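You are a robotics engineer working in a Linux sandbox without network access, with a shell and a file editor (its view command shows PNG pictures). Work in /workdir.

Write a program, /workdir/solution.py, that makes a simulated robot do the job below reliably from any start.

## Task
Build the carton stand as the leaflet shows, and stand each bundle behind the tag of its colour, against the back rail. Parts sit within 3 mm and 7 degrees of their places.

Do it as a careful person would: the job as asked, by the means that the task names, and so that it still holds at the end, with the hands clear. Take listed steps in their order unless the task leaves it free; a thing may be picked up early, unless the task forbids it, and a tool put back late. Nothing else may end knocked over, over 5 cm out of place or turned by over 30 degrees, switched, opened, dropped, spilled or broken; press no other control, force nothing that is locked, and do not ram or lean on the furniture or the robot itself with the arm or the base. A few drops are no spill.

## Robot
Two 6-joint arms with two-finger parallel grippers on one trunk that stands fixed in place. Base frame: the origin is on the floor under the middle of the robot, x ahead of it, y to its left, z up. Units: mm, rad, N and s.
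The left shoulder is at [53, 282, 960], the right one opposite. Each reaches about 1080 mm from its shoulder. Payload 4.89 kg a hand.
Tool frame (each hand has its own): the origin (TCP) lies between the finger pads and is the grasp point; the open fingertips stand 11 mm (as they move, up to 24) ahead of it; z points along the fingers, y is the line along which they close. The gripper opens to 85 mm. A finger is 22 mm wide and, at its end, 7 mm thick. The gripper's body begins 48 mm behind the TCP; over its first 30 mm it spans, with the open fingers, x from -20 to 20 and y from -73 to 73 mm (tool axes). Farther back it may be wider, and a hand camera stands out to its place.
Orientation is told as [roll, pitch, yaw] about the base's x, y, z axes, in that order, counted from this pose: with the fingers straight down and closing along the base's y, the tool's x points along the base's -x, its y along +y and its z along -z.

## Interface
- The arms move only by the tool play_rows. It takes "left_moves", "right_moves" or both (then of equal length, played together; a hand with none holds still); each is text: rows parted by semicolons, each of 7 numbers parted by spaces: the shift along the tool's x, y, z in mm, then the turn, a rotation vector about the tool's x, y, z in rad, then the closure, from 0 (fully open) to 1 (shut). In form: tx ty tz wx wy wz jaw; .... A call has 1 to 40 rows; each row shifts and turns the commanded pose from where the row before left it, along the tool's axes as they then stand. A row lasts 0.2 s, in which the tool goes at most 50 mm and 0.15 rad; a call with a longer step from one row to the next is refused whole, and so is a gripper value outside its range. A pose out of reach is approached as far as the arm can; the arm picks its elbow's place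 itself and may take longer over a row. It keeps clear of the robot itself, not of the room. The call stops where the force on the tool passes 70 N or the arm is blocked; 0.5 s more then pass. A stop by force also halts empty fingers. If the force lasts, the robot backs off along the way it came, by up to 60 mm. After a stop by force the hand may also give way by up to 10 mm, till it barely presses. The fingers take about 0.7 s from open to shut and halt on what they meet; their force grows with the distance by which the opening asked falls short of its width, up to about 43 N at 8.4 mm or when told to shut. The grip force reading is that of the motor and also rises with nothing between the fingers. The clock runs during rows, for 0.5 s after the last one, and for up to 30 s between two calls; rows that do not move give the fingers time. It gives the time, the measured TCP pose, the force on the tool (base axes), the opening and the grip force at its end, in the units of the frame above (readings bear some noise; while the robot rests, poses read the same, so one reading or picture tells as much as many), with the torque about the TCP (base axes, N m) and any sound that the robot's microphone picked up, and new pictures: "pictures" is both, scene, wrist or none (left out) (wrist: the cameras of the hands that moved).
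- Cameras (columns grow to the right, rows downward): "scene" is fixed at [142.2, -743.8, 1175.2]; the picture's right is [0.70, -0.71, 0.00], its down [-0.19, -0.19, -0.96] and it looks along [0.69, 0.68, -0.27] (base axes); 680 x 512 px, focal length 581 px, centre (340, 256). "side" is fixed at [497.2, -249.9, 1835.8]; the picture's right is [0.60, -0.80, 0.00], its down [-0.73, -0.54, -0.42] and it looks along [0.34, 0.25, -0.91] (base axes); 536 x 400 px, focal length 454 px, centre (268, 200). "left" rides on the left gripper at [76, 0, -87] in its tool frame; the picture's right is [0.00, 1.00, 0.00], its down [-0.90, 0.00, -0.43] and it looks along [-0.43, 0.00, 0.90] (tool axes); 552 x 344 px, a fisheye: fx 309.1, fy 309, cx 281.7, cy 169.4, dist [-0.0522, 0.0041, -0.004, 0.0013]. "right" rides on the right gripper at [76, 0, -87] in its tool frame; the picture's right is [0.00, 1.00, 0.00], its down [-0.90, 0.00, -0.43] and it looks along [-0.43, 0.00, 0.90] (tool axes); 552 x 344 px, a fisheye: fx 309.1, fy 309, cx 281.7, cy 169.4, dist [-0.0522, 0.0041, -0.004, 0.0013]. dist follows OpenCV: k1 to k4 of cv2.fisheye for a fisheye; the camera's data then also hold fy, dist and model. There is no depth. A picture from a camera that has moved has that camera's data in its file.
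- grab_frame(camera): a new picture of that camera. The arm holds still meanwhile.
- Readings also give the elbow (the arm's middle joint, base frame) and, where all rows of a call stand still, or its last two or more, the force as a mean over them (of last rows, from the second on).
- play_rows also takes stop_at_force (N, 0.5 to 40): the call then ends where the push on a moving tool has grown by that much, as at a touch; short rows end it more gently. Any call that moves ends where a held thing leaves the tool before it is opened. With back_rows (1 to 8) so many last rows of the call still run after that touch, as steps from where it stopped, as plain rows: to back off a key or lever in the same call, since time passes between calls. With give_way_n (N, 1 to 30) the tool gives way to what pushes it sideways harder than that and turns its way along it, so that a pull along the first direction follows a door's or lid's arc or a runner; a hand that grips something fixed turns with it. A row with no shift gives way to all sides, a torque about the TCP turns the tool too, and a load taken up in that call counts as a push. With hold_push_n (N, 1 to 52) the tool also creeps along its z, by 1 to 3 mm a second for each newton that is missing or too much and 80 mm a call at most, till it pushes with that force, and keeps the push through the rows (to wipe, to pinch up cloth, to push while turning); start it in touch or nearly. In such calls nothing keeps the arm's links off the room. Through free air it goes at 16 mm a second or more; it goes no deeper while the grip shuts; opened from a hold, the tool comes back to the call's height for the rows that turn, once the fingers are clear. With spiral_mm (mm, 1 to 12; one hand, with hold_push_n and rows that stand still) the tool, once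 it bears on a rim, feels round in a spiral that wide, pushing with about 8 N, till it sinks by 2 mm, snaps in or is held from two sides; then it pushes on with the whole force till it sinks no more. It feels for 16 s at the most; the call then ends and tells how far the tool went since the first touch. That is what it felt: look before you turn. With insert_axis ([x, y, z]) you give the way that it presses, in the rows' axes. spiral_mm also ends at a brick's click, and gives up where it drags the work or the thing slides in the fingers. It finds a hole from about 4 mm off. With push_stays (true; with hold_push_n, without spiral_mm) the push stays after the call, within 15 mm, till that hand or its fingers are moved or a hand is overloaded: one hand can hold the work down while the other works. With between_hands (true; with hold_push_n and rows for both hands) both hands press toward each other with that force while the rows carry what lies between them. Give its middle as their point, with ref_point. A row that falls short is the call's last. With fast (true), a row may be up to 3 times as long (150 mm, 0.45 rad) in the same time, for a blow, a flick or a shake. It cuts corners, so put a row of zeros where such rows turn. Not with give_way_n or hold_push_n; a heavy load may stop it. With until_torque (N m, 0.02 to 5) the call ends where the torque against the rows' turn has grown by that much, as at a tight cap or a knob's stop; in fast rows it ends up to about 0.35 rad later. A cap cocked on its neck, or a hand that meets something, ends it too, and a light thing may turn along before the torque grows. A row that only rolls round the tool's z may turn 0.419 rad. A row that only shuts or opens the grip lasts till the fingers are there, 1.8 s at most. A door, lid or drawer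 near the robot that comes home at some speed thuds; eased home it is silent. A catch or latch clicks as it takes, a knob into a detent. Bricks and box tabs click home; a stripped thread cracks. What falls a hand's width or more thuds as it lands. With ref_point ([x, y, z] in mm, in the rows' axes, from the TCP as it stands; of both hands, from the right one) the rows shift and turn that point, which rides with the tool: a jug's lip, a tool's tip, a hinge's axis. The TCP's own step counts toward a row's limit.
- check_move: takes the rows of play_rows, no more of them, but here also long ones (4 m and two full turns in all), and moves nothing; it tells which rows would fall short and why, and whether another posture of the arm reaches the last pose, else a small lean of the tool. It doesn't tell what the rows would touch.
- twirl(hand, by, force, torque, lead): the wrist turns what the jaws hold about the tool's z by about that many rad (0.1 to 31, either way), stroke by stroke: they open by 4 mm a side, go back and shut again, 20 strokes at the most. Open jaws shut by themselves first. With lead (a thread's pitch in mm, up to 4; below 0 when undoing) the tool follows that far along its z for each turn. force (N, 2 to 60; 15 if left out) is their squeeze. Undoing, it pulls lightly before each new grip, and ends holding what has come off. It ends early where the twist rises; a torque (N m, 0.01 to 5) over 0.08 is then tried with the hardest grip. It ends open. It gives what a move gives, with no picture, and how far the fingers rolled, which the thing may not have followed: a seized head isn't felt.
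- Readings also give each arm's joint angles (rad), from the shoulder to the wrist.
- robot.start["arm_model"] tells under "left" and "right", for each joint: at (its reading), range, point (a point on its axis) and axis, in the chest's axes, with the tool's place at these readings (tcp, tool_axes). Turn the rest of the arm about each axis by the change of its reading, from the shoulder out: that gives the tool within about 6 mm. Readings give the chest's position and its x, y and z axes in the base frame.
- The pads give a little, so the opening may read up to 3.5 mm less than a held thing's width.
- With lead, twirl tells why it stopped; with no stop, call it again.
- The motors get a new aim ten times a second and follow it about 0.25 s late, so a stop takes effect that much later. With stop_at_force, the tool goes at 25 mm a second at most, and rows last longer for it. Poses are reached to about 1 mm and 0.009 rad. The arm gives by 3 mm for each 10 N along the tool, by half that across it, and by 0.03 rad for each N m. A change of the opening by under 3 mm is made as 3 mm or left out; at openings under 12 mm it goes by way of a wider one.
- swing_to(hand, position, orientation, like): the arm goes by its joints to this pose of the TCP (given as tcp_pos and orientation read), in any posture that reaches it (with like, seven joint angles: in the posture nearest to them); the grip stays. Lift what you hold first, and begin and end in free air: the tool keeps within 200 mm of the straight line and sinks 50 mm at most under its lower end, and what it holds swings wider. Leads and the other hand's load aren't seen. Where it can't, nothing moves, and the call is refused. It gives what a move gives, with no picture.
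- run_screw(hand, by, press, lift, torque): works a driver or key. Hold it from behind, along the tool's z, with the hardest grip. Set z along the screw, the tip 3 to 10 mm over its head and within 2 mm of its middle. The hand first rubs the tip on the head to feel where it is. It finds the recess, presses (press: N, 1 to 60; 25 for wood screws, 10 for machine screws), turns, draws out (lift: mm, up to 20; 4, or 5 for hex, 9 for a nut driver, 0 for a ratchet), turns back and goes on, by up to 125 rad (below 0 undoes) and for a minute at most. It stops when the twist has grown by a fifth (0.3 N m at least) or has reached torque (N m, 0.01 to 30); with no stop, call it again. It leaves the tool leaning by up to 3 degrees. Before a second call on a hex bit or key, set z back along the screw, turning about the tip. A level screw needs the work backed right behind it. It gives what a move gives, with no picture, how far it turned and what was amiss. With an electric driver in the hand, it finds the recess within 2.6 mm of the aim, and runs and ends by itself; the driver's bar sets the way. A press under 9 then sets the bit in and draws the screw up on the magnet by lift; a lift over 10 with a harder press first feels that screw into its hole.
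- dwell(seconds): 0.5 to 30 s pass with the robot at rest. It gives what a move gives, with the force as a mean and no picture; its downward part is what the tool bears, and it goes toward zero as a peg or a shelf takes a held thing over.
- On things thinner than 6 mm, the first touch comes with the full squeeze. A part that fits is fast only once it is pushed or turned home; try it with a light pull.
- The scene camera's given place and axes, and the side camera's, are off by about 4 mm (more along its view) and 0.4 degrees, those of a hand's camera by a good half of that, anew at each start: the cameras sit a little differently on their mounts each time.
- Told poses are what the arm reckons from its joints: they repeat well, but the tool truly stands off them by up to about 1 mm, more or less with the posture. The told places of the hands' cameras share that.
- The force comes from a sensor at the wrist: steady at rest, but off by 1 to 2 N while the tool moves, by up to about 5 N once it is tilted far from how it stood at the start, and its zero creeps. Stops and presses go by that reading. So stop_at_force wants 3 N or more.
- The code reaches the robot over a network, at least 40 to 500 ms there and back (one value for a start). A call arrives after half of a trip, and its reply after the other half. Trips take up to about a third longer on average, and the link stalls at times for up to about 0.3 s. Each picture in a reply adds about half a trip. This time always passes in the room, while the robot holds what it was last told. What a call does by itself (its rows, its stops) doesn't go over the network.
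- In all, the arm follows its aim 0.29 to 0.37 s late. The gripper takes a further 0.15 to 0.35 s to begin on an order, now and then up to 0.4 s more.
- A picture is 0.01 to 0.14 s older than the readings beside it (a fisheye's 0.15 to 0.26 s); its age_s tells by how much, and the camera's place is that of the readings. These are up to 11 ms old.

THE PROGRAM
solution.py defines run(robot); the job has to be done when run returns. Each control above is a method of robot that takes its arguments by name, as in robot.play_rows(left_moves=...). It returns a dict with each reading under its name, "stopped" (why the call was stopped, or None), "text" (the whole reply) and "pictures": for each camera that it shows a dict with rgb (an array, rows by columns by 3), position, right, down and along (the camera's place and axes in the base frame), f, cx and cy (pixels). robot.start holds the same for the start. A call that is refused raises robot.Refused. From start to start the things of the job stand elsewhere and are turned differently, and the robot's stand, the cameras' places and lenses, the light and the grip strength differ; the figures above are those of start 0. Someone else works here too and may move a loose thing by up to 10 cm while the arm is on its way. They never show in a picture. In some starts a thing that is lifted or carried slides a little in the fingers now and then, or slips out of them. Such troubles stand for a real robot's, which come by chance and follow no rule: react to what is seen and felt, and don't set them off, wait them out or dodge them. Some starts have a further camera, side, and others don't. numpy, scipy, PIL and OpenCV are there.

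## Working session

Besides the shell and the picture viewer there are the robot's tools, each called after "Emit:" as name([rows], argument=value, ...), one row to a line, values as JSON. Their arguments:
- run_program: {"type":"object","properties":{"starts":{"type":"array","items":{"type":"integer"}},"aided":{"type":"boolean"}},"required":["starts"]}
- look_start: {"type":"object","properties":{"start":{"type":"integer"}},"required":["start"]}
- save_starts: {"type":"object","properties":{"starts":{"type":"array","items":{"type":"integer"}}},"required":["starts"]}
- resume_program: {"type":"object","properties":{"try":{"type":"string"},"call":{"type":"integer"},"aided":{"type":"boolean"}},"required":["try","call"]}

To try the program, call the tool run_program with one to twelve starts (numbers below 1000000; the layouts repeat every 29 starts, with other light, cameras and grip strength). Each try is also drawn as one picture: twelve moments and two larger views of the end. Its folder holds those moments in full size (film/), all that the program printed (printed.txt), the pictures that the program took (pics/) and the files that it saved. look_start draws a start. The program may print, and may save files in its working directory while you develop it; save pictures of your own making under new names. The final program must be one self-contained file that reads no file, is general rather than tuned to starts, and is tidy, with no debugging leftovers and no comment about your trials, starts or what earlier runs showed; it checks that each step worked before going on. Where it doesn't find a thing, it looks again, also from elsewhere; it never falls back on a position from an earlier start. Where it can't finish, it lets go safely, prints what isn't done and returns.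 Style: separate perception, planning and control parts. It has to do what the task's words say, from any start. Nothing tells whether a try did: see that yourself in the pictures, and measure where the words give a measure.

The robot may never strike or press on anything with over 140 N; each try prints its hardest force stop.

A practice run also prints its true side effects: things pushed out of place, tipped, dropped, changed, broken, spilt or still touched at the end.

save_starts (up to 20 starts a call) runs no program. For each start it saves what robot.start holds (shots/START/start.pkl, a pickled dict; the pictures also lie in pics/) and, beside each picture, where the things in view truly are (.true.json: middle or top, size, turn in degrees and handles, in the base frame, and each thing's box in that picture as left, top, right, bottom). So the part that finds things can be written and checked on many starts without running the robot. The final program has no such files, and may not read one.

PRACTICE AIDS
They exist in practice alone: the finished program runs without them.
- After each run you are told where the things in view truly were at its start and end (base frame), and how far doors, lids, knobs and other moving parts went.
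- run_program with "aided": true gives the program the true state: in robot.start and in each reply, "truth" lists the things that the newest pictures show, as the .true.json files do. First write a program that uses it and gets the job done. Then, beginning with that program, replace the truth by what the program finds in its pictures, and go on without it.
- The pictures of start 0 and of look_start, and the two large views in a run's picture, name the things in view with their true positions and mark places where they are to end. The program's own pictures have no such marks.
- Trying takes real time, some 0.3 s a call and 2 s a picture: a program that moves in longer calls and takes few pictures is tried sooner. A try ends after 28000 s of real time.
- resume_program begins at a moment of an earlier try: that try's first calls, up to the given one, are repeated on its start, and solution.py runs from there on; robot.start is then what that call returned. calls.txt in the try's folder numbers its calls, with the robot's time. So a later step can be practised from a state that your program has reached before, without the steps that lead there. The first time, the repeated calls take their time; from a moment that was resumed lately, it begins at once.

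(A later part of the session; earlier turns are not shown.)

```bash
cd /workdir; sed -n 341,650p src/d_perception.py
```

```text
        weights += weight
    flat = (total + 0.03 * total.sum() / max(weights.sum(), 1e-6)) / (weights + 0.03)
    step = {"base": 5, "rail": 3, "tag": 12}.get(shape.kind, 6) * DEG
    headings = np.arange(0, np.pi / 2 if shape.kind == "base" else np.pi, step)
    scores = np.array([cv2.matchTemplate(flat.astype(np.float32), top_pattern(shape, heading, cell)[0], cv2.TM_CCORR)
                       for heading in headings])
    best, which = scores.max(0), scores.argmax(0)
    guesses = []
    while len(guesses) < count and best.max() > 0.08:
        row, column = np.unravel_index(best.argmax(), best.shape)
        guesses.append(pose((xs[column + pad], ys[row + pad], origin_z), turn(headings[which[row, column]] * Z)))
        cv2.circle(best, (int(column), int(row)), int(14 / cell), 0, -1)
    return guesses


def tinted_cells(views, tint, cells, others):
    """For a block of points in space: how much each has the tint in all views that see it, if they do from well apart."""
    likeness, shown = [], []
    for view in views:
        pixels = view.project(cells.reshape(-1, *cells.shape[2:]))
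        shown.append(view.lens.shows(pixels).ravel())
        likeness.append(sample(view.likeness(tint), pixels).ravel() * shown[-1])
    likely = np.flatnonzero(np.sum(likeness, 0) > 0.2 * np.maximum(np.sum(shown, 0), 4))
    likeness, shown, points = np.array(likeness)[:, likely], np.array(shown)[:, likely], cells.reshape(-1, 3)[likely]
    for view, row in zip(views, shown):
        hiding = Boxes.joined([view.blind, others]).grown(1.2)
        for some in np.array_split(np.flatnonzero(row), row.sum() // 1000 + 1):
            row[some] = ~hiding.hides(view.pose[:3, 3], points[some])
    votes, count = shown & (likeness > 0.3), shown.sum(0)
    sights = sum(row[:, None] * unit(points - view.pose[:3, 3]) for view, row in zip(views, votes))
    parallax = votes.sum(0) - np.linalg.norm(sights, axis=1)
    mean = np.exp((shown * np.log(likeness + 0.1)).sum(0) / (count + 1e-9))
    tinted = np.zeros(cells.shape[:3], np.float32)
    on_bench = (votes & [view.before_bench(points) for view in views]).any(0)
    tinted.flat[likely] = (on_bench & (votes.sum(0) >= 3) & (parallax > 0.08)) * (mean - 0.3 / (count + 1))
    return tinted


def on_its_sides(where):
    """The rail's pose rolled about its length till it lies level, on a wide side and on a narrow one."""
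    along = where[:3, 1]
    level = unit(np.cross(along, Z))
    return [pose(where[:3, 3], frame(along, up)) for up in (level, np.cross(level, along))]


def search_fallen(views, shape, spot, level, others, cell=3.0):
    """First guesses at the shape's pose, best first, however it may lie round this spot.

    Poses are drawn by chance through the space that has the shape's tint, and the best are bred on.
    Faces count as they are turned up to the light: they should have the tint, and what is beside them not.
    """
    size = np.array([130, 130, 68])
    corner = np.r_[spot[:2] - cell * size[:2] / 2, level - 3.5 * cell]
    tint = tinted_cells(views, shape.tint, corner + cell * np.indices(size).transpose(1, 2, 3, 0), others)
    tint = np.pad(tint[1:-1, 1:-1, 1:-1], 1)
    tinted = tint > 0.35
    if tinted.sum() < 10:
        return []
    distance, chance = distance_transform_edt(~tinted) * cell, np.random.default_rng(0)
    some = chance.choice(np.flatnonzero(shape.tints == shape.tint), 40 if shape.wires else 64, replace=False)
    outward = np.cross(shape.along, Y)[some] if shape.wires else shape.outward[some]
    core = shape.points[some] - shape.middle - (0 if shape.wires else 2.5 * outward + shape.normals[some])
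    probes = np.vstack([core, core + 9 * outward])

    def scores(middles, rotations, blur):
        at = (middles[:, None] + probes @ rotations.transpose(0, 2, 1) - corner) / cell
        inner, outer = np.split(np.ravel_multi_index(np.round(at).astype(int).transpose(2, 0, 1), size, mode="clip"), 2, 1)
        merit = np.exp(-0.5 * (distance.flat[inner] / blur) ** 2) + tint.flat[inner] - tint.flat[outer]
        light = np.clip(0.25 + rotations[:, 2] @ shape.normals[some].T, 0, 1)
        return (light * merit * (at[:, :len(core), 2] > -1)).sum(1) / light.sum(1)

    draws = 80000
    rotations = Rotation.from_quat(chance.normal(size=(draws, 4))).as_matrix()
    middles = corner + cell * chance.choice(np.argwhere(tinted), draws) - np.einsum("nij,nj->ni", rotations, chance.choice(core, draws))
    worth = scores(middles, rotations, 8)
    for blur, keep in ((8, 1200), (7, 800), (6, 500), (5, 300), (4, 200), (3, 150), (2.5, 100), (2, 60), (2, 60)):
        best = np.argsort(-worth)[:keep].repeat(30)
        twists = chance.normal(0, 0.7 * blur, (len(best), 6)) * chance.random((len(best), 1))
        middles = middles[best] + twists[:, :3]
        rotations = Rotation.from_rotvec(twists[:, 3:] / core.std(0).max() / 1.5).as_matrix() @ rotations[best]
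        worth = scores(middles, rotations, blur)
        best = worth.reshape(keep, 30).argmax(1) + 30 * np.arange(keep)
        middles, rotations, worth = middles[best], rotations[best], worth[best]
    found, guesses = [pose(middles[k], rotations[k]) for k in np.argsort(-worth)], []
    for guess in [way for where in found for way in (*on_its_sides(where), where)] if shape.kind == "rail" else found:
        guess = guess @ pose(-shape.middle)
        if all(np.linalg.norm(apply(guess, shape.points[some])[:, None] - apply(other, shape.points), axis=2).min(1).max() > 5
               for other in guesses):
            guesses.append(guess)
        if len(guesses) == 9:
            break
    return guesses


# ---- Keeping track of the parts ------------------------------------------------------

def resting(shape, where, level):
    """The nearest pose in which the shape lies flat on a top at this level."""
    axis = np.argmax(abs(where[2, :3]))
    up = where[:3, axis] * np.sign(where[2, axis])
    flat = pose(where[:3, 3], turn(unit(np.cross(up, Z)) * np.arccos(min(up[2], 1))) @ where[:3, :3])
    return shifted(flat, (level - shape.boxes.at(flat).corners()[..., 2].min()) * Z)


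def holder_at(scene, part, where):
    """The piece of holder round a part, if at this pose it stands in one; only parts as laid out tell where holders are."""
    floor = scene.level + HOLDER_FLOOR
    on_base = abs(apply(inverse(scene.base.pose), where[:3, 3])[:2]).max() < BASE_HALF
    if part.kind not in HOLDER_PIECES or on_base or where[2, 2] < 0.98 or abs(where[2, 3] - floor) > 5:
        return None
    known = Boxes.joined(other.holder for other in scene.parts if other.kind == part.kind)
    if part.picked_at is not None and known.distance_to(Boxes(where[:3, 3], (1, 1, 1))) > 0:
        return None
    return Boxes.spanning(HOLDER_PIECES[part.kind]).at(resting(part.shape, where, floor))


def note(scene, part, where):
    """Notes where a part is; one that all but lies flat on the board, the base or its holder's floor is taken to."""
    on_base, holder = inverse(scene.base.pose) @ where, holder_at(scene, part, where)
    part.pose, part.lost_at = where, None
    part.seat = on_base if any(close(on_base, place, 8, 10 * DEG) for place in part.places) else None
    part.holder = holder or part.holder
    for height in () if part.seat is not None else (HOLDER_FLOOR,) if holder else (0, BASE_THICKNESS):
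        flat = resting(part.shape, where, scene.level + height)
        if close(where, flat, 2.0, 1.5 * DEG):
            part.pose = flat


def right_way_up(shape, where, views, blockers):
    """Of the two ways in which a box can lie here: that with a tag's letter where it belongs, else the more upright."""
    ways = [where, where @ pose(2 * shape.middle, turn(np.pi * X))] if shape.kind != "hoop" else [where]
    merits = np.array([way[2, 2] for way in ways])
    for view in views if shape.kind == "tag" else ():
        facing = unit(apply(inverse(where), view.pose[:3, 3]))[0]
        letter = [(np.sign(facing) * TAG_SIZE[0] / 2, y, LETTER_HEIGHT + z) for y in range(-8, 9, 2) for z in range(-6, 7, 2)]
        patches = np.array([apply(way, letter) for way in ways])
        hidden = Boxes.joined([blockers, view.blind]).hides(view.pose[:3, 3], patches.reshape(-1, 3))
        if not hidden.any() and view.lens.shows(view.project(patches)).all():
            merits += abs(facing) * sample(view.rgb, view.project(patches)).min(2).mean(1) / 3
    return ways[merits.argmax()]


def fit_part(scene, part, views, guess, trials):
    """Fits one part by itself; trials are (leeway, reaches), the likeliest first."""
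    others = Boxes.joined([scene.solids(without=[part]), holder_at(scene, part, guess) or Boxes()])
    trials = [([Item(part.shape, guess, leeway)], reaches) for leeway, reaches in trials]
    return likeliest(clearest(views, part.shape, guess, others), trials, others)[0]


def track(scene, part, views):
    """Brings a part's pose up to date, or takes it as lost where the views show that it is no longer there.

    What is sunk in the stand can hardly move and is often all but hidden, so it takes more to think otherwise of it.
    """
    result = fit_part(scene, part, views, part.pose, ((STILL, NEAR), (RESTING, FAR), (FREE, FAR)))
    sunk, moved = part.seat is not None and ENTRY_DEPTH[part.kind] > 0, not close(result.pose, part.pose, 2.5, 3 * DEG)
    if beyond_doubt(result) and moved if sunk else convincing(result):
        note(scene, part, result.pose)
    elif refuted(result, 130) and not scene.missing() if sunk else refuted(result) or moved and result.count >= 30:
        part.lose()


def stand_items(scene, where, leeway, without=None):
    """The base at this pose, with the parts that sit in it."""
    return [Item(scene.base.shape, where, leeway)] + [Item(part.shape, where @ part.seat, RIDING, rides=True)
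                                                      for part in scene.seated() if part is not without]


def round_stand(scene, without=None):
    return scene.solids(without=[scene.base, *scene.seated(), without])


def track_stand(scene, views):
    """Brings the base's pose up to date; False where the views show that it is no longer there."""
    base = scene.base
    trials = [(stand_items(scene, base.pose, leeway), reaches) for leeway, reaches in ((STILL, NEAR), (RESTING, FAR))]
    result = likeliest(clearest(views, base.shape, base.pose, Boxes()), trials, round_stand(scene))[0]
    if convincing(result):
        scene.set_base(resting(base.shape, result.pose, scene.level))
    return not refuted(result)


def fit_by_stand(scene, part, views, guesses):
    """Fits a part together with the stand, so that the cameras' own errors cancel; gives its pose or None.

    guesses are (item, reaches) for the part, the likeliest first.
    """
    base = scene.base
    trials = ((stand_items(scene, base.pose, STILL if reaches is NEAR else RESTING, part) + [item], reaches)
              for item, reaches in guesses)
    stand, *_, result = likeliest(views, trials, round_stand(scene, part))
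    if refuted(stand) or not convincing(result):
        return None
    scene.set_base(resting(base.shape, stand.pose, scene.level))
    return base.pose @ inverse(stand.pose) @ result.pose


def guesses_in_hand(scene, arm, views):
    """How the held part may lie: as it was gripped, or as it best fits of the ways to slide and swing between the pads."""
    part, pivot = arm.held, arm.held.pose @ arm.grip.site
    yield Item(part.shape, part.pose, PINCHED, pivot), NEAR
    plumb = pose(pivot[:3, 3], frame(Z + 0.1 * pivot[:3, 2], pivot[:3, 1]))
    slips = itertools.product((0, 10, -10), (0, -10, -20, 8), (0, 0.22, -0.22, 0.45, -0.45, 0.75, -0.75, 1.1, -1.1))
    poses = [plumb @ pose((aside, up, 0), turn(swing * Z)) @ inverse(plumb) @ part.pose
             for aside, up, swing in sorted(slips, key=lambda slip: np.linalg.norm(np.multiply(slip, (1.5, 1, 40))))]
    trials = [([Item(part.shape, where, SLIDING, pivot)], FAR) for where in poses]
    yield Item(part.shape, likeliest(views, trials, scene.solids(without=[part]))[0].pose, SLIDING, pivot), MIDDLING


def guesses_in_place(scene, part, place):
    """How a part may lie that was let go in this place: seated, or caught on the way."""
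    where = scene.base.pose @ place
    pivot = where @ pose(ENTRY_DEPTH[part.kind] / 2 * Z)
    return [(Item(part.shape, where, SEATED + ROLLING * (part.kind == "hoop"), pivot), MIDDLING),
            (Item(part.shape, where, FREE), FAR)]


def locate_base(scene, views, levels, area):
    """Searches the area for the base, on a top near one of these levels; tells whether it was found."""
    shape, others, fits = scene.base.shape, round_stand(scene), []
    for level in levels:
        for guess in search_upright(views, shape, level, area, 1, others):
            rough = fit(views, [Item(shape, guess, AT_ANY_HEIGHT)], others, (16, 12, 8, 6))[0].pose
            for quarter in range(4):
                turned = rough @ pose(rotation=turn(quarter * np.pi / 2 * Z))
                fits.append(fit(views, stand_items(scene, turned, AT_ANY_HEIGHT), others, FAR[1:])[0])
    best = max(filter(convincing, fits), key=lambda result: result.support, default=None)
    if best is None or best.support < 0.8:
        return False
    scene.level = scene.level or best.pose[2, 3] - BASE_THICKNESS
    scene.set_base(resting(shape, best.pose, scene.level))
    return True


def calibrate(scene, views):
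    """Finds how the cameras truly sit on the hands, from views of the base; tells whether they showed it."""
    base, mounts = scene.base, {}
    result = fit(views, [Item(base.shape, base.pose, AT_ANY_HEIGHT)], Boxes(), (8, 6, 4, 3, 2, 1.5, 1), mounts)[0]
    if result.support < 0.8:
        return False
    for hand, mount in mounts.items():
        scene.arms[hand].camera_fix = scene.arms[hand].camera_fix @ mount
    scene.level = result.pose[2, 3] - BASE_THICKNESS
    scene.set_base(resting(base.shape, result.pose, scene.level))
    return True


def locate(scene, parts, views):
    """Searches for these parts, which look alike: in their places, fallen, in their holder, or upright on a top."""
    def taken():
        return Boxes.joined(part.boxes().grown(2) for part in scene.located()[1:])

    def accept(result):
        if waiting and scene.on_bench(apply(result.pose, shape.middle)) and shape.boxes.at(result.pose).distance_to(taken()) > -5:
            part = waiting.pop(0)
            note(scene, part, right_way_up(shape, result.pose, views, scene.solids(without=[part])))

    shape, waiting, doubtful = parts[0].shape, list(parts), []
    lost = [part for part in parts if part.lost_at is not None]
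    x, y = scene.base.pose[:2, 3]
    heights = (HOLDER_FLOOR,) if shape.kind in HOLDER_PIECES else (0, BASE_THICKNESS)[:1 + bool(lost)]
    guesses = [(scene.base.pose @ place, FREE / 2) for part in lost[:1] for place in part.places[::2]]
    guesses += [(guess, FREE) for part in lost for guess in search_fallen(views, shape, part.lost_at, scene.level, scene.solids())]
    for height in heights:
        upright = search_upright(views, shape, scene.level + height, (x - 330, x + 230, y - 560, y + 560),
                                 30 if shape.kind == "hoop" else 8, taken())
        guesses += [(guess, RESTING) for guess in upright
                    if shape.kind not in HOLDER_PIECES or any(holder_at(scene, part, guess) for part in parts)]
    for guess, leeway in guesses:
        if waiting and shape.boxes.at(guess).distance_to(taken()) > -7:
            result = fit_part(scene, waiting[0], views, guess, ((leeway, FAR),))
            if beyond_doubt(result):
                accept(result)
            elif convincing(result) and result.count > 60:
                doubtful.append(result)
    for result in sorted(doubtful, key=lambda result: -result.support * result.count ** 0.25):
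        accept(result)


def take_stock(scene, views):
    """Searches the views for the parts that are missing; tags come last, as the bands have their colours."""
    groups = [[part] for part in (*scene.bundles[::-1], scene.rail)] + [scene.hoops]
    for step in (groups, [[tag] for tag in scene.tags]):
        known = -1
        while known < len(scene.located()) and (step is groups or all(part.pose is not None for part in scene.bundles)):
            known = len(scene.located())
            for group in step:
                missing = [part for part in group if part.pose is None]
                if missing:
                    locate(scene, missing, views)


def review(scene, views):
    """Brings up to date all that is not in a hand, the bundles in their bays closely; tells whether the base was seen."""
    x, y = scene.base.pose[:2, 3]
    if not (track_stand(scene, views) or locate_base(scene, views, [scene.level], (x - 160, x + 160, y - 160, y + 160))):
        return False
    for part in scene.located()[1:]:
        if not scene.holder_of(part):
            track(scene, part, views)
    for bundle in (bundle for bundle in scene.bundles if bundle.seat is not None):
        best = clearest(views, bundle.shape, bundle.pose, scene.solids(without=[bundle]))
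        seen = fit_by_stand(scene, bundle, best, [(Item(bundle.shape, bundle.pose, RESTING), MIDDLING)])
        note(scene, bundle, bundle.pose if seen is None else seen)
    return True
```

```bash
cd /workdir; cat src/e_planning.py | sed -n 1,270p
```

```text
# ======================================================================================
# Planning
# ======================================================================================

REACH = 814.0  # the longest stretch that the arm is sent to
CLEAR, SNUG = 10.0, 1.5  # the room kept while travelling, and the least room on a straight way in or out
SLIDE, SAG = 4.0, 22.0  # by so much a load may have slid in the fingers unseen: to any side, and farther down
HANDS_APART, LINKS_APART = 12.0, 32.0  # the least room between the two grippers, and round the other arm's links
PAD_HALF = 11.0  # a grip's point lies this far from the pads' tips and sides
SKIM = 1.7  # the room between the fingertips and the level of a part's underside
SIGHT = turn(-13 * DEG * Y) @ Z  # the middle of what the camera sees past the fingers, in tool axes


def in_reach(hand, tool, spare=0.0):
    stand = posture(hand, tool)
    return 330 < stand.stretch < REACH - spare and stand.bend > 0.5 + spare / 100 and abs(stand.roll) < 3.0 - spare / 50


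class Space:
    """The room that one arm has among the things that it must not touch, and beside the other arm."""

    def __init__(self, hand, *solids, other_arm=Boxes()):
        self.hand, self.solids, self.other_arm = hand, Boxes.joined(solids), other_arm

    def rooms(self, tool, gap, load=Boxes()):
        if not in_reach(self.hand, tool):
            return np.full(2, -np.inf)
        body = Boxes.joined([body_boxes(self.hand, tool, gap), load.at(tool)])
        return np.array([body.distance_to(self.solids), body.distance_to(self.other_arm)])

    def room(self, tool, gap, load=Boxes()):
        return self.rooms(tool, gap, load).min()


def berth(hand, tool, gap, margin):
    """The room that the other arm leaves round this one."""
    return Boxes.joined([gripper_boxes(round(gap)).at(tool).grown(margin), arm_boxes(hand, tool).grown(LINKS_APART)])


def space_of(scene, arm):
    """The arm's space as things stand now."""
    other = scene.other(arm)
    return Space(arm.hand, scene.solids(without=[arm.held]), scene.fence, other_arm=berth(other.hand, other.tool, other.gap, CLEAR))


# ---- Paths ---------------------------------------------------------------------------

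def rest_pose(scene, hand):
    return pose((440, SHOULDERS[hand][1], scene.level + TALLEST + 120), FINGERS_DOWN)


def raised(hand, tool, height, axes=(1, 1, 0)):
    """The pose lifted to this height, and drawn in along these axes as far as the arm's reach asks."""
    tool = shifted(tool, max(0, height - tool[2, 3]) * Z)
    inward = unit((SHOULDERS[hand] - tool[:3, 3]) * axes)
    drawn = (shifted(tool, distance * inward) for distance in range(0, 200, 4))
    return next((at for at in drawn if posture(hand, at).stretch < REACH - 3), tool)


def unwound(hand, a, b):
    """Poses after a, up to b, between which the last joint keeps within its range."""
    first, last = posture(hand, a).roll, posture(hand, b).roll
    if max(abs(last - first), gap_between(a, b)[1]) < 2.6:
        return [b]
    middle = pose((a[:3, 3] + b[:3, 3]) / 2, frame(a[:3, 1], a[:3, 2] + b[:3, 2]))
    return [middle @ pose(rotation=turn(((first + last) / 2 - posture(hand, middle).roll) * Z)), b]


def passable(space, corners, gap, load, clear=CLEAR - 1, sag=0.0):
    """Whether the straight ways between the poses keep clear, also if the load sags; close to an end they may be as tight."""
    ends = [(tool[:3, 3], np.maximum(space.rooms(tool, gap, load), (-6, -40)) - 1) for tool in (corners[0], corners[-1])]
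    samples = [(a, b, share) for a, b in zip(corners, corners[1:])
               for share in np.linspace(0, 1, int(max(np.divide(gap_between(a, b), (10, 0.06)))) + 2)[1:]]
    for a, b, share in itertools.chain(*(samples[first::6] for first in (0, 3, 1, 4, 2, 5))):
        tool = between(a, b, share)
        needed = np.min([rooms + 0.1 * np.linalg.norm(tool[:3, 3] - end) for end, rooms in ends], 0)
        if (space.rooms(tool, gap, load) < np.minimum(needed, clear)).any():
            return False
        lowered = min(sag, *(np.linalg.norm(tool[:2, 3] - end[:2]) for end, _ in ends))
        if lowered > CLEAR / 2 and load.at(shifted(tool, -lowered * Z)).distance_to(space.solids) < 0:
            return False
    return True


def leading_through(hand, corners):
    return [corners[0]] + [tool for a, b in zip(corners, corners[1:]) for tool in unwound(hand, a, b)]


def plain_route(space, start, goal, gap, load):
    """The straight way, or the lowest clear way up, across and down, with less room if need be; or None."""
    ways = [[]]
    for rise, axes in itertools.product(range(20, 240, 15), ((1, 0, 0), (1, 1, 0), (0, 1, 0))):
        way = [raised(space.hand, end, min(start[2, 3], goal[2, 3]) + rise, axes) for end in (start, goal)]
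        ways += [way] if not np.array_equal(way, ways[-1]) else []
    rooms = [(CLEAR - 1, sag) for sag in ((SAG, SAG * 2 / 3, 0) if len(load.centres) else (0,))] + [(CLEAR / 2, 0)]
    for room, way in itertools.product(rooms, ways):
        corners = leading_through(space.hand, [start, *way, goal])
        if passable(space, corners, gap, load, *room):
            return corners
    return None


def winding_route(space, start, goal, gap, load):
    """Grows clear ways from both ends, mostly upward and toward the robot, until two meet; a load stays over the bench."""
    chance, front = np.random.default_rng(0), min(start[0, 3], goal[0, 3]) - 70 if len(load.centres) else 0
    trees = [[start]], [[goal]]
    for attempt in range(500):
        own, other = trees[attempt % 2], trees[1 - attempt % 2]
        way = own[chance.integers(len(own))]
        step = nudged(way[-1], chance.normal((-30, 0, 25, 0, 0, 0), (45, 45, 30, 0.12, 0.12, 0.2)) * chance.uniform(0.3, 1.5))
        if step[0, 3] < front or space.room(step, gap, load) < CLEAR or not passable(space, [way[-1], step], gap, load):
            continue
        own.append(way + [step])
        nearest = min(other, key=lambda way: np.linalg.norm((way[-1] - step)[:3, 3]))
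        link = leading_through(space.hand, [step, nearest[-1]])
        if passable(space, link, gap, load):
            corners = way + link + nearest[-2::-1]
            return corners[::-1] if attempt % 2 else corners
    return None


def in_the_way(scene, arm, tools):
    """Whether the other arm stands too close to any of these poses of the arm's tool."""
    return any(space_of(scene, arm).rooms(tool, FULL_GAP)[1] < CLEAR for tool in tools)


def route(scene, arm, goals, finder):
    """The corners of a clear way to the first of the goals that the finder gets to, or None."""
    space, load = space_of(scene, arm), arm.load().grown(SLIDE)
    for goal in goals:
        corners = space.room(goal, arm.gap, load) > 0 and finder(space, arm.tool, goal, arm.gap, load)
        if corners:
            return corners[1:]
    return None


def way_out(space, tool, direction, gap, least, load=None):
    """The tightest spot on the straight way out from the pose, and the pose at which all comes free."""
    tightest = np.inf
    for distance in range(0, 200, 10):
        at = shifted(tool, distance * direction)
        room = space.room(at, gap)
        tightest = min(tightest, room)
        if tightest < least:
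            break
        if (distance >= 50 and room >= CLEAR) if load is None else space.room(at, gap, load) >= CLEAR:
            return tightest, at
    return -np.inf, None


# ---- Grips ---------------------------------------------------------------------------

# The fingers come along down, close along axis and may reach as far as ahead past the point.
Site = namedtuple("Site", "point axis down width ahead cost")
GRIP_DEPTHS = {"tag": {9: 0}, "rail": {7: 0, -1: 8, -7: 20}, "bundle": {13: 0, 7: 1.5}}  # of the pads' middle, and their costs


def hoop_sites():
    """On the bar, best in its middle and from above, or else on a leg; square to the wire, which turns flat to the pads."""
    spots = [((x, 0, HOOP_BAR), X, -Z, (x / 15) ** 2) for x in (0, 15, -15)]
    spots += [((side * HOOP_HALF_SPAN, 0, z), Z, -side * X, 5 + abs(z - 56) / 16) for side in (1, -1) for z in (20, 40, 56)]
    for (point, wire, down, cost), quarter in itertools.product(spots, (-1, 0, 1)):
        rolling = turn(quarter * np.pi / 2 * wire)
        yield Site(np.array(point), rolling @ Y, rolling @ down, 6.0, np.inf, cost)
        if quarter:
            yield Site(np.array(point), rolling @ Y, rolling @ down, 6.0, WIRE_RADIUS - SKIM, cost + 4)


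def block_sites(shape):
    """Across each side that is narrow enough, from each face; best across the narrowest, in the middle."""
    half = shape.boxes.halves[0]
    for (closing, coming, along), side in itertools.product(itertools.permutations(range(3)), (1, -1)):
        axis, down, aside, width = np.eye(3)[closing], side * np.eye(3)[coming], np.eye(3)[along], 2 * half[closing]
        steps = int(max(half[along] - PAD_HALF, 0) / 13)
        for step, (depth, cost) in itertools.product(range(-steps, steps + 1), GRIP_DEPTHS[shape.kind].items()):
            depth = min(depth, half[coming])
            cost += (step / (2 if shape.kind == "bundle" else 4)) ** 2 + 3 * (half[closing] > half.min())
            if width < FULL_GAP - 20:
                yield Site(shape.middle + 13 * step * aside - (half[coming] - depth) * down, axis, down, width,
                           2 * half[coming] - depth - SKIM, cost + 3 * (down[2] > -1))


@lru_cache(maxsize=None)
def grips(shape):
    """Each site with the fingers at each slant, and the camera on either side of them."""
    found = []
    for site, slant in itertools.product(hoop_sites() if shape.wires else block_sites(shape), np.arange(-60, 61, 10) * DEG):
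        pointing, skims = turn(slant * site.axis) @ site.down, site.ahead < 3
        too_deep = max(0, PAD_HALF * (np.cos(slant) + abs(np.sin(slant))) - site.ahead)
        position = site.point - (fingertip(site.width) - PAD_HALF) * pointing - too_deep * site.down
        found += [Grip(inverse(pose(position, frame(side * site.axis, pointing))), site.width,
                       pose(site.point, frame(site.axis, site.down)), skims, site.cost + 8 * skims * abs(slant))
                  for side in (1, -1)]
    return found


def tool_for(grip, where):
    """The tool's pose when it has this grip on a part at this pose."""
    return where @ inverse(grip.in_hand)


# ---- Moving one part -----------------------------------------------------------------

# free is where the opened gripper is clear of the part, lifted where the held part is clear of all else.
Access = namedtuple("Access", "room opening free lifted")
Pick = namedtuple("Pick", "cost part hand grip access place")
Put = namedtuple("Put", "cost part hand grip access place drop_off")
Pass = namedtuple("Pass", "cost part hand grip access meeting release")

EASY = 10.0  # the cost of a plan that is not worth bettering
SLANTED_WAYS = [unit(np.array([np.cos(heading), np.sin(heading), rise]))
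                for rise in (1.0, 0.25) for heading in np.arange(8) * np.pi / 4]


def approach(space, body, tool, width, least):
    """The roomiest opening and straight way with which the empty gripper gets round the body, or None."""
    beside, best = Space(space.hand, space.solids, body, other_arm=space.other_arm), None
    for margin, direction in itertools.product((9, 5.5, 3.5, 2.5), (-tool[:3, 2], Z)):
        if best is None or margin > best.room + 0.3:
            room, free = way_out(beside, tool, direction, width + 2 * margin, least)
            if free is not None and (best is None or room > best.room):
                best = Access(room, width + 2 * margin, free, tool)
    return best


def leaning_drop_offs(part, place):
    """Where the rail or a tag may be let go, each with a cost, if no arm can hold it upright in its place.

    It leans, entered only as far as its play allows; let go, it slides home.
    """
    axes = {"rail": (Y,), "tag": (X, Y)}.get(part.kind, ())
    for lean, side, axis in itertools.product((4, 6, 8, 10, 12, 14), (1, -1), axes):
        entered = min(8.0, 0.8 / np.tan(lean * DEG)) * Z
        leaning = pose(entered / 2, turn(side * lean * DEG * axis)) @ pose(-entered / 2)
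        yield shifted(place, ENTRY_DEPTH[part.kind] * Z - entered) @ leaning, lean


def resting_poses(scene, part, lying):
    """Poses in which the part could be laid down on the base or the board, the same side up as in this one; roomiest first."""
    shape, base, rated = part.shape, scene.base, []
    lying = pose(rotation=resting(shape, lying, 0)[:3, :3]) @ pose(-shape.middle)
    round_base = Boxes.joined([scene.solids(without=[part, base]), base.boxes().only(slice(1, None))])
    round_board = scene.solids(without=[part])
    for x, y, heading in itertools.product(*(np.arange(*ends, 20) for ends in scene.spread.T), np.arange(0, 360, 30) * DEG):
        where = pose((x, y, 0), turn(heading * Z)) @ lying
        corners = shape.boxes.at(where).corners().reshape(-1, 3)
        if (np.clip(corners[:, :2], *scene.spread) == corners[:, :2]).all():
            on_base = abs(apply(inverse(base.pose), corners)[:, :2]).max() < BASE_HALF
            where[2, 3] += scene.level + on_base * BASE_THICKNESS - corners[:, 2].min()
            room = shape.boxes.at(where).distance_to(round_base if on_base else round_board, enough=70)
            rated += [(np.hypot(x - base.pose[0, 3], y) / 10 + 30 * (not on_base) - room, where)] if room > CLEAR else []
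    return [where for _, where in sorted(rated, key=lambda pair: pair[0])]


class Mover:
    """Plans the next move of one part, as things stand."""

    def __init__(self, scene, part):
        self.scene, self.part, self.holder, self.places = scene, part, scene.holder_of(part), free_places(scene, part)
        self.upright = [(place, place, n // 2 / 4) for n, place in enumerate(self.places)]
        self.aslant = [(place, *drop_off) for place in self.places for drop_off in leaning_drop_offs(part, place)]
        parked = [berth(hand, rest_pose(scene, hand), FULL_GAP, 2 * CLEAR) for hand in HANDS]
        self.spaces = {hand: Space(hand, scene.solids(without=[part]), scene.fence, other_arm=other)
                       for hand, other in zip(HANDS, parked[::-1])}
        self.neighbours = Boxes.joined(other.boxes() for other in scene.located() if other not in (part, scene.base))

    def strain(self, hand, tool):
        """A cost for how awkward a pose is for the arm."""
        if tool[2, 2] > -0.35 or not in_reach(hand, tool, spare=0 if self.holder else 4):
            return np.inf
```

```bash
cd /workdir; cat src/e_planning.py | sed -n 271,520p; cat src/f_control.py
```

```text
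        stand = posture(hand, tool)
        return (4 * (1 + tool[2, 2]) + max(0, stand.stretch - 780) / 30 + (stand.roll / np.pi) ** 2
                + self.scene.aversion(hand, tool))

    def holds(self, where):
        """The (cost, hand, grip) that reach the part at this pose, cheapest first."""
        options = ((grip.cost + self.strain(hand, tool_for(grip, where)), hand, grip)
                   for grip in grips(self.part.shape) for hand in HANDS)
        return sorted((option for option in options if option[0] < np.inf), key=lambda option: option[0])

    def snags(self, body, shift):
        """Whether the part would catch on another as it is shifted."""
        gaps = [body.at(pose(share * shift)).distance_to(self.neighbours)
                for share in np.linspace(0, 1, int(np.linalg.norm(shift) / 3) + 2)]
        return min(gaps) < min(gaps[0], 0) - 2.5

    def access(self, hand, grip, where, ways=(Z,), leaving=False):
        """How the gripper gets to and from the part at this pose, empty and holding it, or None.

        Empty fingers that are only leaving may brush what stands beside them.
        """
        space, tool, boxes = self.spaces[hand], tool_for(grip, where), self.part.shape.boxes
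        least = -SNUG if self.holder and hand == self.holder.hand else -0.5 if grip.skims else SNUG
        for way in ways if space.room(tool, grip.width) >= least else ():
            room, lifted = way_out(space, tool, way, grip.width, least, boxes.at(grip.in_hand).grown(SLIDE))
            if lifted is not None and not self.snags(boxes.at(where), (lifted - tool)[:3, 3]):
                empty = approach(space, boxes.at(where), tool, grip.width, min(least, 0) if leaving else least)
                return empty and empty._replace(room=min(room, empty.room), lifted=lifted)
        return None

    def pick(self, cost, hand, grip, place):
        sunk = self.part.seat is not None or holder_at(self.scene, self.part, self.part.pose)
        access = self.access(hand, grip, self.part.pose, [Z] if sunk else [Z, *SLANTED_WAYS])
        return access and Pick(cost + 12 / max(access.room, 1), self.part, hand, grip, access, place)

    def put(self, cost, hand, grip, place, drop_off):
        where = self.scene.base.pose @ drop_off
        if self.part.shape.boxes.at(where).distance_to(self.neighbours) < -2.5:
            return None
        access = self.access(hand, grip, where, leaving=True)
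        return access and Put(cost + 12 / max(access.room, 1), self.part, hand, grip, access, place, drop_off)

    def direct(self, drop_offs):
        """The best Pick, or Put for a part in hand, by which one hand takes it to a (place, drop-off, cost); or None."""
        base, options, plans = self.scene.base.pose, [], []
        holds = [(0, self.holder.hand, self.holder.grip)] if self.holder else self.holds(self.part.pose)
        for place, drop_off, extra in drop_offs:
            extra += gap_between(self.part.pose, base @ place)[1]
            options += [(cost + extra + self.strain(hand, tool_for(grip, base @ drop_off)), hand, grip, place, drop_off)
                        for cost, hand, grip in holds]
        for cost, hand, grip, place, drop_off in sorted(options, key=lambda option: option[0]):
            if cost == np.inf or len(plans) >= 12 or any(cost + 2.5 > plan.cost for plan in plans):
                break
            if self.holder or self.spaces[hand].room(tool_for(grip, self.part.pose), grip.width) > -SNUG:
                plan = self.put(cost, hand, grip, place, drop_off)
                plan = self.pick(plan.cost, hand, grip, place) if plan and not self.holder else plan
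                plans += [plan] if plan else []
        return min(plans, key=lambda plan: plan.cost, default=None)

    def to_first_place(self):
        return self.direct(self.upright[:2])

    def to_other_place(self):
        return self.direct(self.upright[2:])

    def leaning(self):
        return self.direct(self.aslant)

    @cached_property
    def givers(self):
        """The best Picks of each hand, whatever may follow; for a part in hand, the grip as it is."""
        if self.holder:
            return [Pick(0, self.part, self.holder.hand, self.holder.grip, None, None)]
        holds = self.holds(self.part.pose)
        return sorted((pick for hand in HANDS for pick in itertools.islice(
            filter(None, (self.pick(*hold, self.places[0]) for hold in holds if hold[1] == hand)), 50)), key=lambda pick: pick.cost)

    @cached_property
    def takers(self):
        """The best Puts of each hand, each with another grip, however the part may get into that grip."""
        puts = {hand: {} for hand in HANDS}
        for drop_offs in (self.upright, self.aslant):
            options = [(cost + extra, hand, grip, place, drop_off) for place, drop_off, extra in drop_offs
                       for cost, hand, grip in self.holds(self.scene.base.pose @ drop_off)]
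            for cost, hand, grip, place, drop_off in sorted(options, key=lambda option: option[0]):
                if len(puts[hand]) < 40 and id(grip) not in puts[hand]:
                    put = self.put(cost, hand, grip, place, drop_off)
                    puts[hand].update({id(grip): put} if put else {})
            if any(puts.values()):
                break
        return [put for own in puts.values() for put in own.values()]

    def meeting(self, giver, taker):
        """The Pass between the hands and grips of these two plans, low over the base's near side; or None."""
        scene, boxes, pair = self.scene, self.part.shape.boxes, (giver, taker)
        tools = [inverse(each.grip.in_hand) for each in pair]
        grippers = [gripper_boxes(round(each.grip.width + 11)).at(tool) for each, tool in zip(pair, tools)]
        if tools[0][:3, 2] @ tools[1][:3, 2] < -0.55 or grippers[0].distance_to(grippers[1]) < HANDS_APART + SNUG:
            return None
        leftward = np.subtract(*(apply(tool, -WRIST_TO_TCP * Z) for tool in tools)) * (1 if giver.hand == "left" else -1)
        level = FINGERS_DOWN @ frame(leftward, tools[0][:3, 2] + tools[1][:3, 2]).T
        options = []
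        for back, height, yaw, pitch in itertools.product((50, 95, 140), (110, 160, 230), (0, 25, -25), (0, 20)):
            spot = (scene.base.pose[0, 3] - back, scene.base.pose[1, 3] / 2, scene.level + height)
            where = pose(spot, turn(yaw * DEG * Z) @ turn(-pitch * DEG * Y) @ level) @ pose(-self.part.shape.middle)
            options.append(((back + height) / 40 + sum(self.strain(each.hand, where @ tool) for each, tool in zip(pair, tools)), where))
        for cost, where in sorted(options, key=lambda option: option[0]):
            if cost == np.inf or self.spaces[giver.hand].room(where @ tools[0], giver.grip.width, boxes.at(giver.grip.in_hand)) < 2 * CLEAR:
                continue
            ways = []
            for each, other in (pair, pair[::-1]):
                beside = berth(other.hand, tool_for(other.grip, where), other.grip.width, HANDS_APART / 2)
                space = Space(each.hand, self.spaces[each.hand].solids, other_arm=beside)
                ways.append(approach(space, boxes.at(where), tool_for(each.grip, where), each.grip.width, 5))
            if all(ways):
                return Pass(cost, self.part, taker.hand, taker.grip, ways[1], where, ways[0])
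        return None

    def by_both_hands(self):
        """The Pick, or the Pass for a part in hand, by which it gets to a place through both hands; or None."""
        pairs = [(giver, taker) for giver in self.givers for taker in self.takers if giver.hand != taker.hand]
        for giver, taker in sorted(pairs, key=lambda pair: pair[0].cost + pair[1].cost):
            plan = self.meeting(giver, taker)
            if plan:
                return plan if self.holder else giver._replace(place=taker.place)
        return None

    def aside(self):
        """The Pick, or Put for a part in hand, by which it is laid down in the open, best where one hand can finish; or None."""
        def gets_at(plan, where):
            return self.strain(plan.hand, tool_for(plan.grip, where)) < SHUNNED and self.access(plan.hand, plan.grip, where)

        plans = []
        for where in resting_poses(self.scene, self.part, self.part.picked_at if self.holder else self.part.pose)[:120]:
            giver, spot = next((giver for giver in self.givers if gets_at(giver, where)), None), inverse(self.scene.base.pose) @ where
            if giver:
                plans.append(self.put(0, giver.hand, giver.grip, spot, spot) if self.holder else giver)
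                if any(gets_at(taker, where) for taker in self.takers):
                    return plans[-1]
        return plans[0] if plans else None

    def back(self):
        """The Put that returns the part in hand to where it was taken from, or None."""
        origin = self.holder and inverse(self.scene.base.pose) @ self.part.picked_at
        return self.holder and self.direct([(origin, origin, 0)])


def free_places(scene, part):
    """The places left for the part: first the one that it was meant for, or else the farthest from it and the robot."""
    taken = [other.seat for other in scene.seated() if other.kind == part.kind and other is not part]
    places = [place for place in part.places if all(abs((place - seat)[1, 3]) > 20 for seat in taken)]
    if part.goal is None:
        return sorted(places, key=lambda place: -sum(gap_between(scene.base.pose @ place, end)[0] for end in (part.pose, pose())))
    return sorted(places, key=lambda place: round(abs((place - part.goal)[1, 3])))


def parts_due(scene):
    """The part in hand, or else the parts that the leaflet's next step still lacks."""
    held = [arm.held for arm in scene.arms.values() if arm.held]
    nearest_first = sorted(scene.hoops, key=lambda hoop: gap_between(hoop.pose, scene.base.pose)[0])
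    for step in (held, nearest_first, [scene.rail], scene.tags, scene.bundles):
        due = [part for part in step if not part.in_place()]
        if due:
            return due
    return []


def next_move(scene, due):
    """A move for one of these parts by the simplest means that there is, first for those that were handled; or None."""
    movers = [Mover(scene, part) for part in due]
    groups = [[mover] for mover in movers if mover.part.picked_at is not None]
    groups.append([mover for mover in movers if mover.part.picked_at is None])
    means = (Mover.to_first_place, Mover.to_other_place, Mover.leaning, Mover.by_both_hands, Mover.aside, Mover.back)
    for group, plan_for in itertools.product(groups, means):
        plans = []
        for plan in filter(None, map(plan_for, group)):
            plans.append(plan)
            if plan.cost < EASY:
                break
        if plans:
            return min(plans, key=lambda plan: plan.cost)
    return None


# ---- Viewpoints ----------------------------------------------------------------------

def viewpoints(hand, target, distances):
    turns = itertools.product(range(-180, 180, 30), range(-45, 61, 15), (-30, 0, 30))
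    for (yaw, pitch, lean), distance in itertools.product(turns, distances):
        rotation = turn(yaw * DEG * Z) @ turn(-pitch * DEG * Y) @ turn(lean * DEG * X) @ FINGERS_DOWN
        tool = pose(target - rotation @ (CAMERA_ON_TOOL[:3, 3] + distance * SIGHT), rotation)
        if tool[2, 2] < -0.45 and in_reach(hand, tool, spare=10):
            yield tool


def best_viewpoints(scene, space, arm, candidates, badness):
    """The few best of the tool's poses by their badness and the way there, best first."""
    def travel(tool):
        rolled = posture(arm.hand, tool).roll - posture(arm.hand, arm.tool).roll
        return np.linalg.norm((tool - arm.tool)[:3, 3]) / 400 + np.linalg.norm((tool - arm.tool)[:3, 2]) + abs(rolled) / 3

    rated = []
    for cost, tool in sorted(((travel(tool), tool) for tool in candidates), key=lambda pair: pair[0]):
        if len(rated) >= 8 and cost + 0.6 > min(total for total, _ in rated):
            break
        if space.room(tool, arm.gap) >= 2 * CLEAR:
            rated.append((cost + badness(tool) + scene.aversion(arm.hand, tool), tool))
    return [tool for _, tool in sorted(rated, key=lambda pair: pair[0])[:8]]


def knowledge(arm, tool, shape, where, blockers):
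    """What a picture from this pose of the tool would tell of the shape's pose, as a normal matrix."""
    hiding = Boxes.joined([blockers, body_boxes(arm.hand, tool, arm.gap, with_camera=False)])
    rows = lever(outline(arm.lens, tool @ CAMERA_ON_TOOL, shape, where, hiding), pose(where[:3, 3]))
    return rows.T @ rows


def doubt(normal, leeway):
    """How far off, in mm, a pose would be that is known this well."""
    variances = np.diag(np.linalg.inv(normal + np.diag(leeway ** -2.0)))
    return np.sqrt(variances @ [1, 1, 1, 40 ** 2, 40 ** 2, 40 ** 2])


def watching_poses(scene, watcher, part, passing):
    """Poses from which the free hand sees both the base and the part, best first.

    They leave the other hand room to go through the passing poses.
    """
    worker, base = scene.other(watcher), scene.base
    swept = [berth(worker.hand, tool, worker.gap, CLEAR) for tool in (worker.tool, *passing)]
    space = Space(watcher.hand, scene.solids(), scene.fence, *swept)
    before_part = Boxes.joined([scene.solids(without=[part]), worker.boxes()])
    before_base = Boxes.joined([scene.solids(without=[base]), worker.boxes()])
    own = knowledge(worker, worker.tool, part.shape, part.pose, scene.solids(without=[part]))

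    def badness(tool):
        of_part = knowledge(watcher, tool, part.shape, part.pose, before_part)
        of_base = knowledge(watcher, tool, base.shape, base.pose, before_base)
        return 4 * doubt(own + of_part, FREE) + doubt(of_part, FREE) + 4 * doubt(of_base, RESTING)

    target = apply(part.pose, part.shape.middle / 2)
    return best_viewpoints(scene, space, watcher, [watcher.tool, *viewpoints(watcher.hand, target, (200, 260, 330))], badness)


# ======================================================================================
# Control
# ======================================================================================

ROWS_PER_CALL = 40
BRISK, CARRYING, CAREFUL, CREEPING = 40.0, 30.0, 5.0, 2.0  # mm a row
SWING = 0.12  # rad a row
PAD_GIVE = 3.5  # the opening may read this much less than the width of what is held


class Trouble(Exception):
    """A step did not go as planned."""


def glide(a, b, stride):
    """One pose for each row on the straight way from a to b; fast ways begin and end gently."""
    distance, angle = gap_between(a, b)
    rows = max(distance / stride, angle / min(SWING, stride / 150))
    steps = np.ones(int(rows) + 1)
    if stride > CAREFUL and rows > 0.3:
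        steps = np.r_[0.3, 0.7, np.ones(max(0, int(np.ceil(rows - 2)))), 0.7, 0.3]
    return [between(a, b, share) for share in np.cumsum(steps) / steps.sum()]


class Driver:
    """Plays motions on the robot and keeps the arms' state up to date from its replies."""

    def __init__(self, robot, scene):
        self.robot, self.scene, self.arms = robot, scene, scene.arms
        self.read(robot.start)
        self.aims = {hand: arm.tool for hand, arm in self.arms.items()}  # the poses that the arms were last told
        self.jaws = {hand: float(np.clip(1 - arm.gap / FULL_GAP, 0, 1)) for hand, arm in self.arms.items()}

    def read(self, reply):
        for hand, arm in self.arms.items():
            rotation = Rotation.from_euler("xyz", reply[f"{hand}_orientation"]).as_matrix() @ FINGERS_DOWN
            arm.tool, arm.gap = pose(reply[f"{hand}_tcp_pos"], rotation), reply[f"{hand}_finger_gap"]
            arm.force = np.array(reply[f"{hand}_contact_force"])
            if arm.held:
                arm.held.pose = arm.tool @ arm.grip.in_hand

    def look(self, arm):
        picture = self.robot.grab_frame(camera=arm.hand)["pictures"][arm.hand]
        view = View(picture, arm, self.scene)
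        arm.lens = view.lens
        return view

    def play(self, arm, poses, **options):
        """Plays one call that leads through the poses; gives the reply."""
        rows = []
        for a, b in zip([self.aims[arm.hand], *poses], poses):
            step = inverse(a) @ b
            rows.append(" ".join(f"{n:.5f}" for n in (*step[:3, 3], *rotvec_of(step[:3, :3]), self.jaws[arm.hand])))
        try:
            reply = self.robot.play_rows(**{f"{arm.hand}_moves": ";".join(rows)}, **options)
        except self.robot.Refused as refusal:
            raise Trouble(f"a move of the {arm.hand} arm was refused: {refusal}") from refusal
        passed = [arm.tool, *poses]
        self.read(reply)
        self.aims[arm.hand] = arm.tool if reply["stopped"] else poses[-1]
        for each in self.arms.values():
            self.check_hold(each, passed if each is arm else [each.tool])
        return reply

    @staticmethod
    def check_hold(arm, passed):
        """Takes the part as lost if the fingers have closed on nothing; it fell a few rows before the arm stopped."""
        part = arm.held
        if part and arm.gap < arm.grip.width - PAD_GIVE:
            last = np.argmin([gap_between(tool, arm.tool)[0] for tool in passed])
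            part.pose, arm.held = passed[max(0, last - 4)] @ arm.grip.in_hand, None
            part.lose()
            raise Trouble(f"the {part.name} slipped out of the {arm.hand} hand")

    def move(self, arm, legs, guard=None):
        """Goes straight to each (pose, stride) in turn; gives why the arm stopped short, or None.

        With a guard, in N, it stops at a touch of that force.
        """
        poses = [self.aims[arm.hand]]
        for corner, stride in legs:
            poses += glide(poses[-1], corner, stride)
        poses = [*poses[1:], poses[-1]]
        for first in range(0, len(poses), ROWS_PER_CALL):
            options = {"stop_at_force": guard} if guard else {}
            stopped = self.play(arm, poses[first:first + ROWS_PER_CALL], **options)["stopped"]
            if stopped:
                return stopped
        return None

    def travel(self, arm, corners):
        """Moves through free air and trues the told pose by where the arm came to rest; gives why it stopped short."""
        stopped = self.move(arm, [(corner, CARRYING if arm.held else BRISK) for corner in corners])
        distance, angle = gap_between(self.aims[arm.hand], arm.tool)
        self.aims[arm.hand] = between(self.aims[arm.hand], arm.tool, 1.0 if distance > 2 or angle > 0.015 else 0.4)
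        return stopped

    def set_gap(self, arm, gap):
        self.jaws[arm.hand] = float(np.clip(1 - gap / FULL_GAP, 0, 1))
        self.play(arm, [self.aims[arm.hand]] * 3)

    def feel_for_hole(self, arm):
        """Presses the held part down and feels round until it sinks in."""
        down = arm.tool[:3, :3].T @ -Z
        self.play(arm, [self.aims[arm.hand]] * 3, hold_push_n=10, spiral_mm=4, insert_axis=down.tolist())
        self.aims[arm.hand] = arm.tool
```

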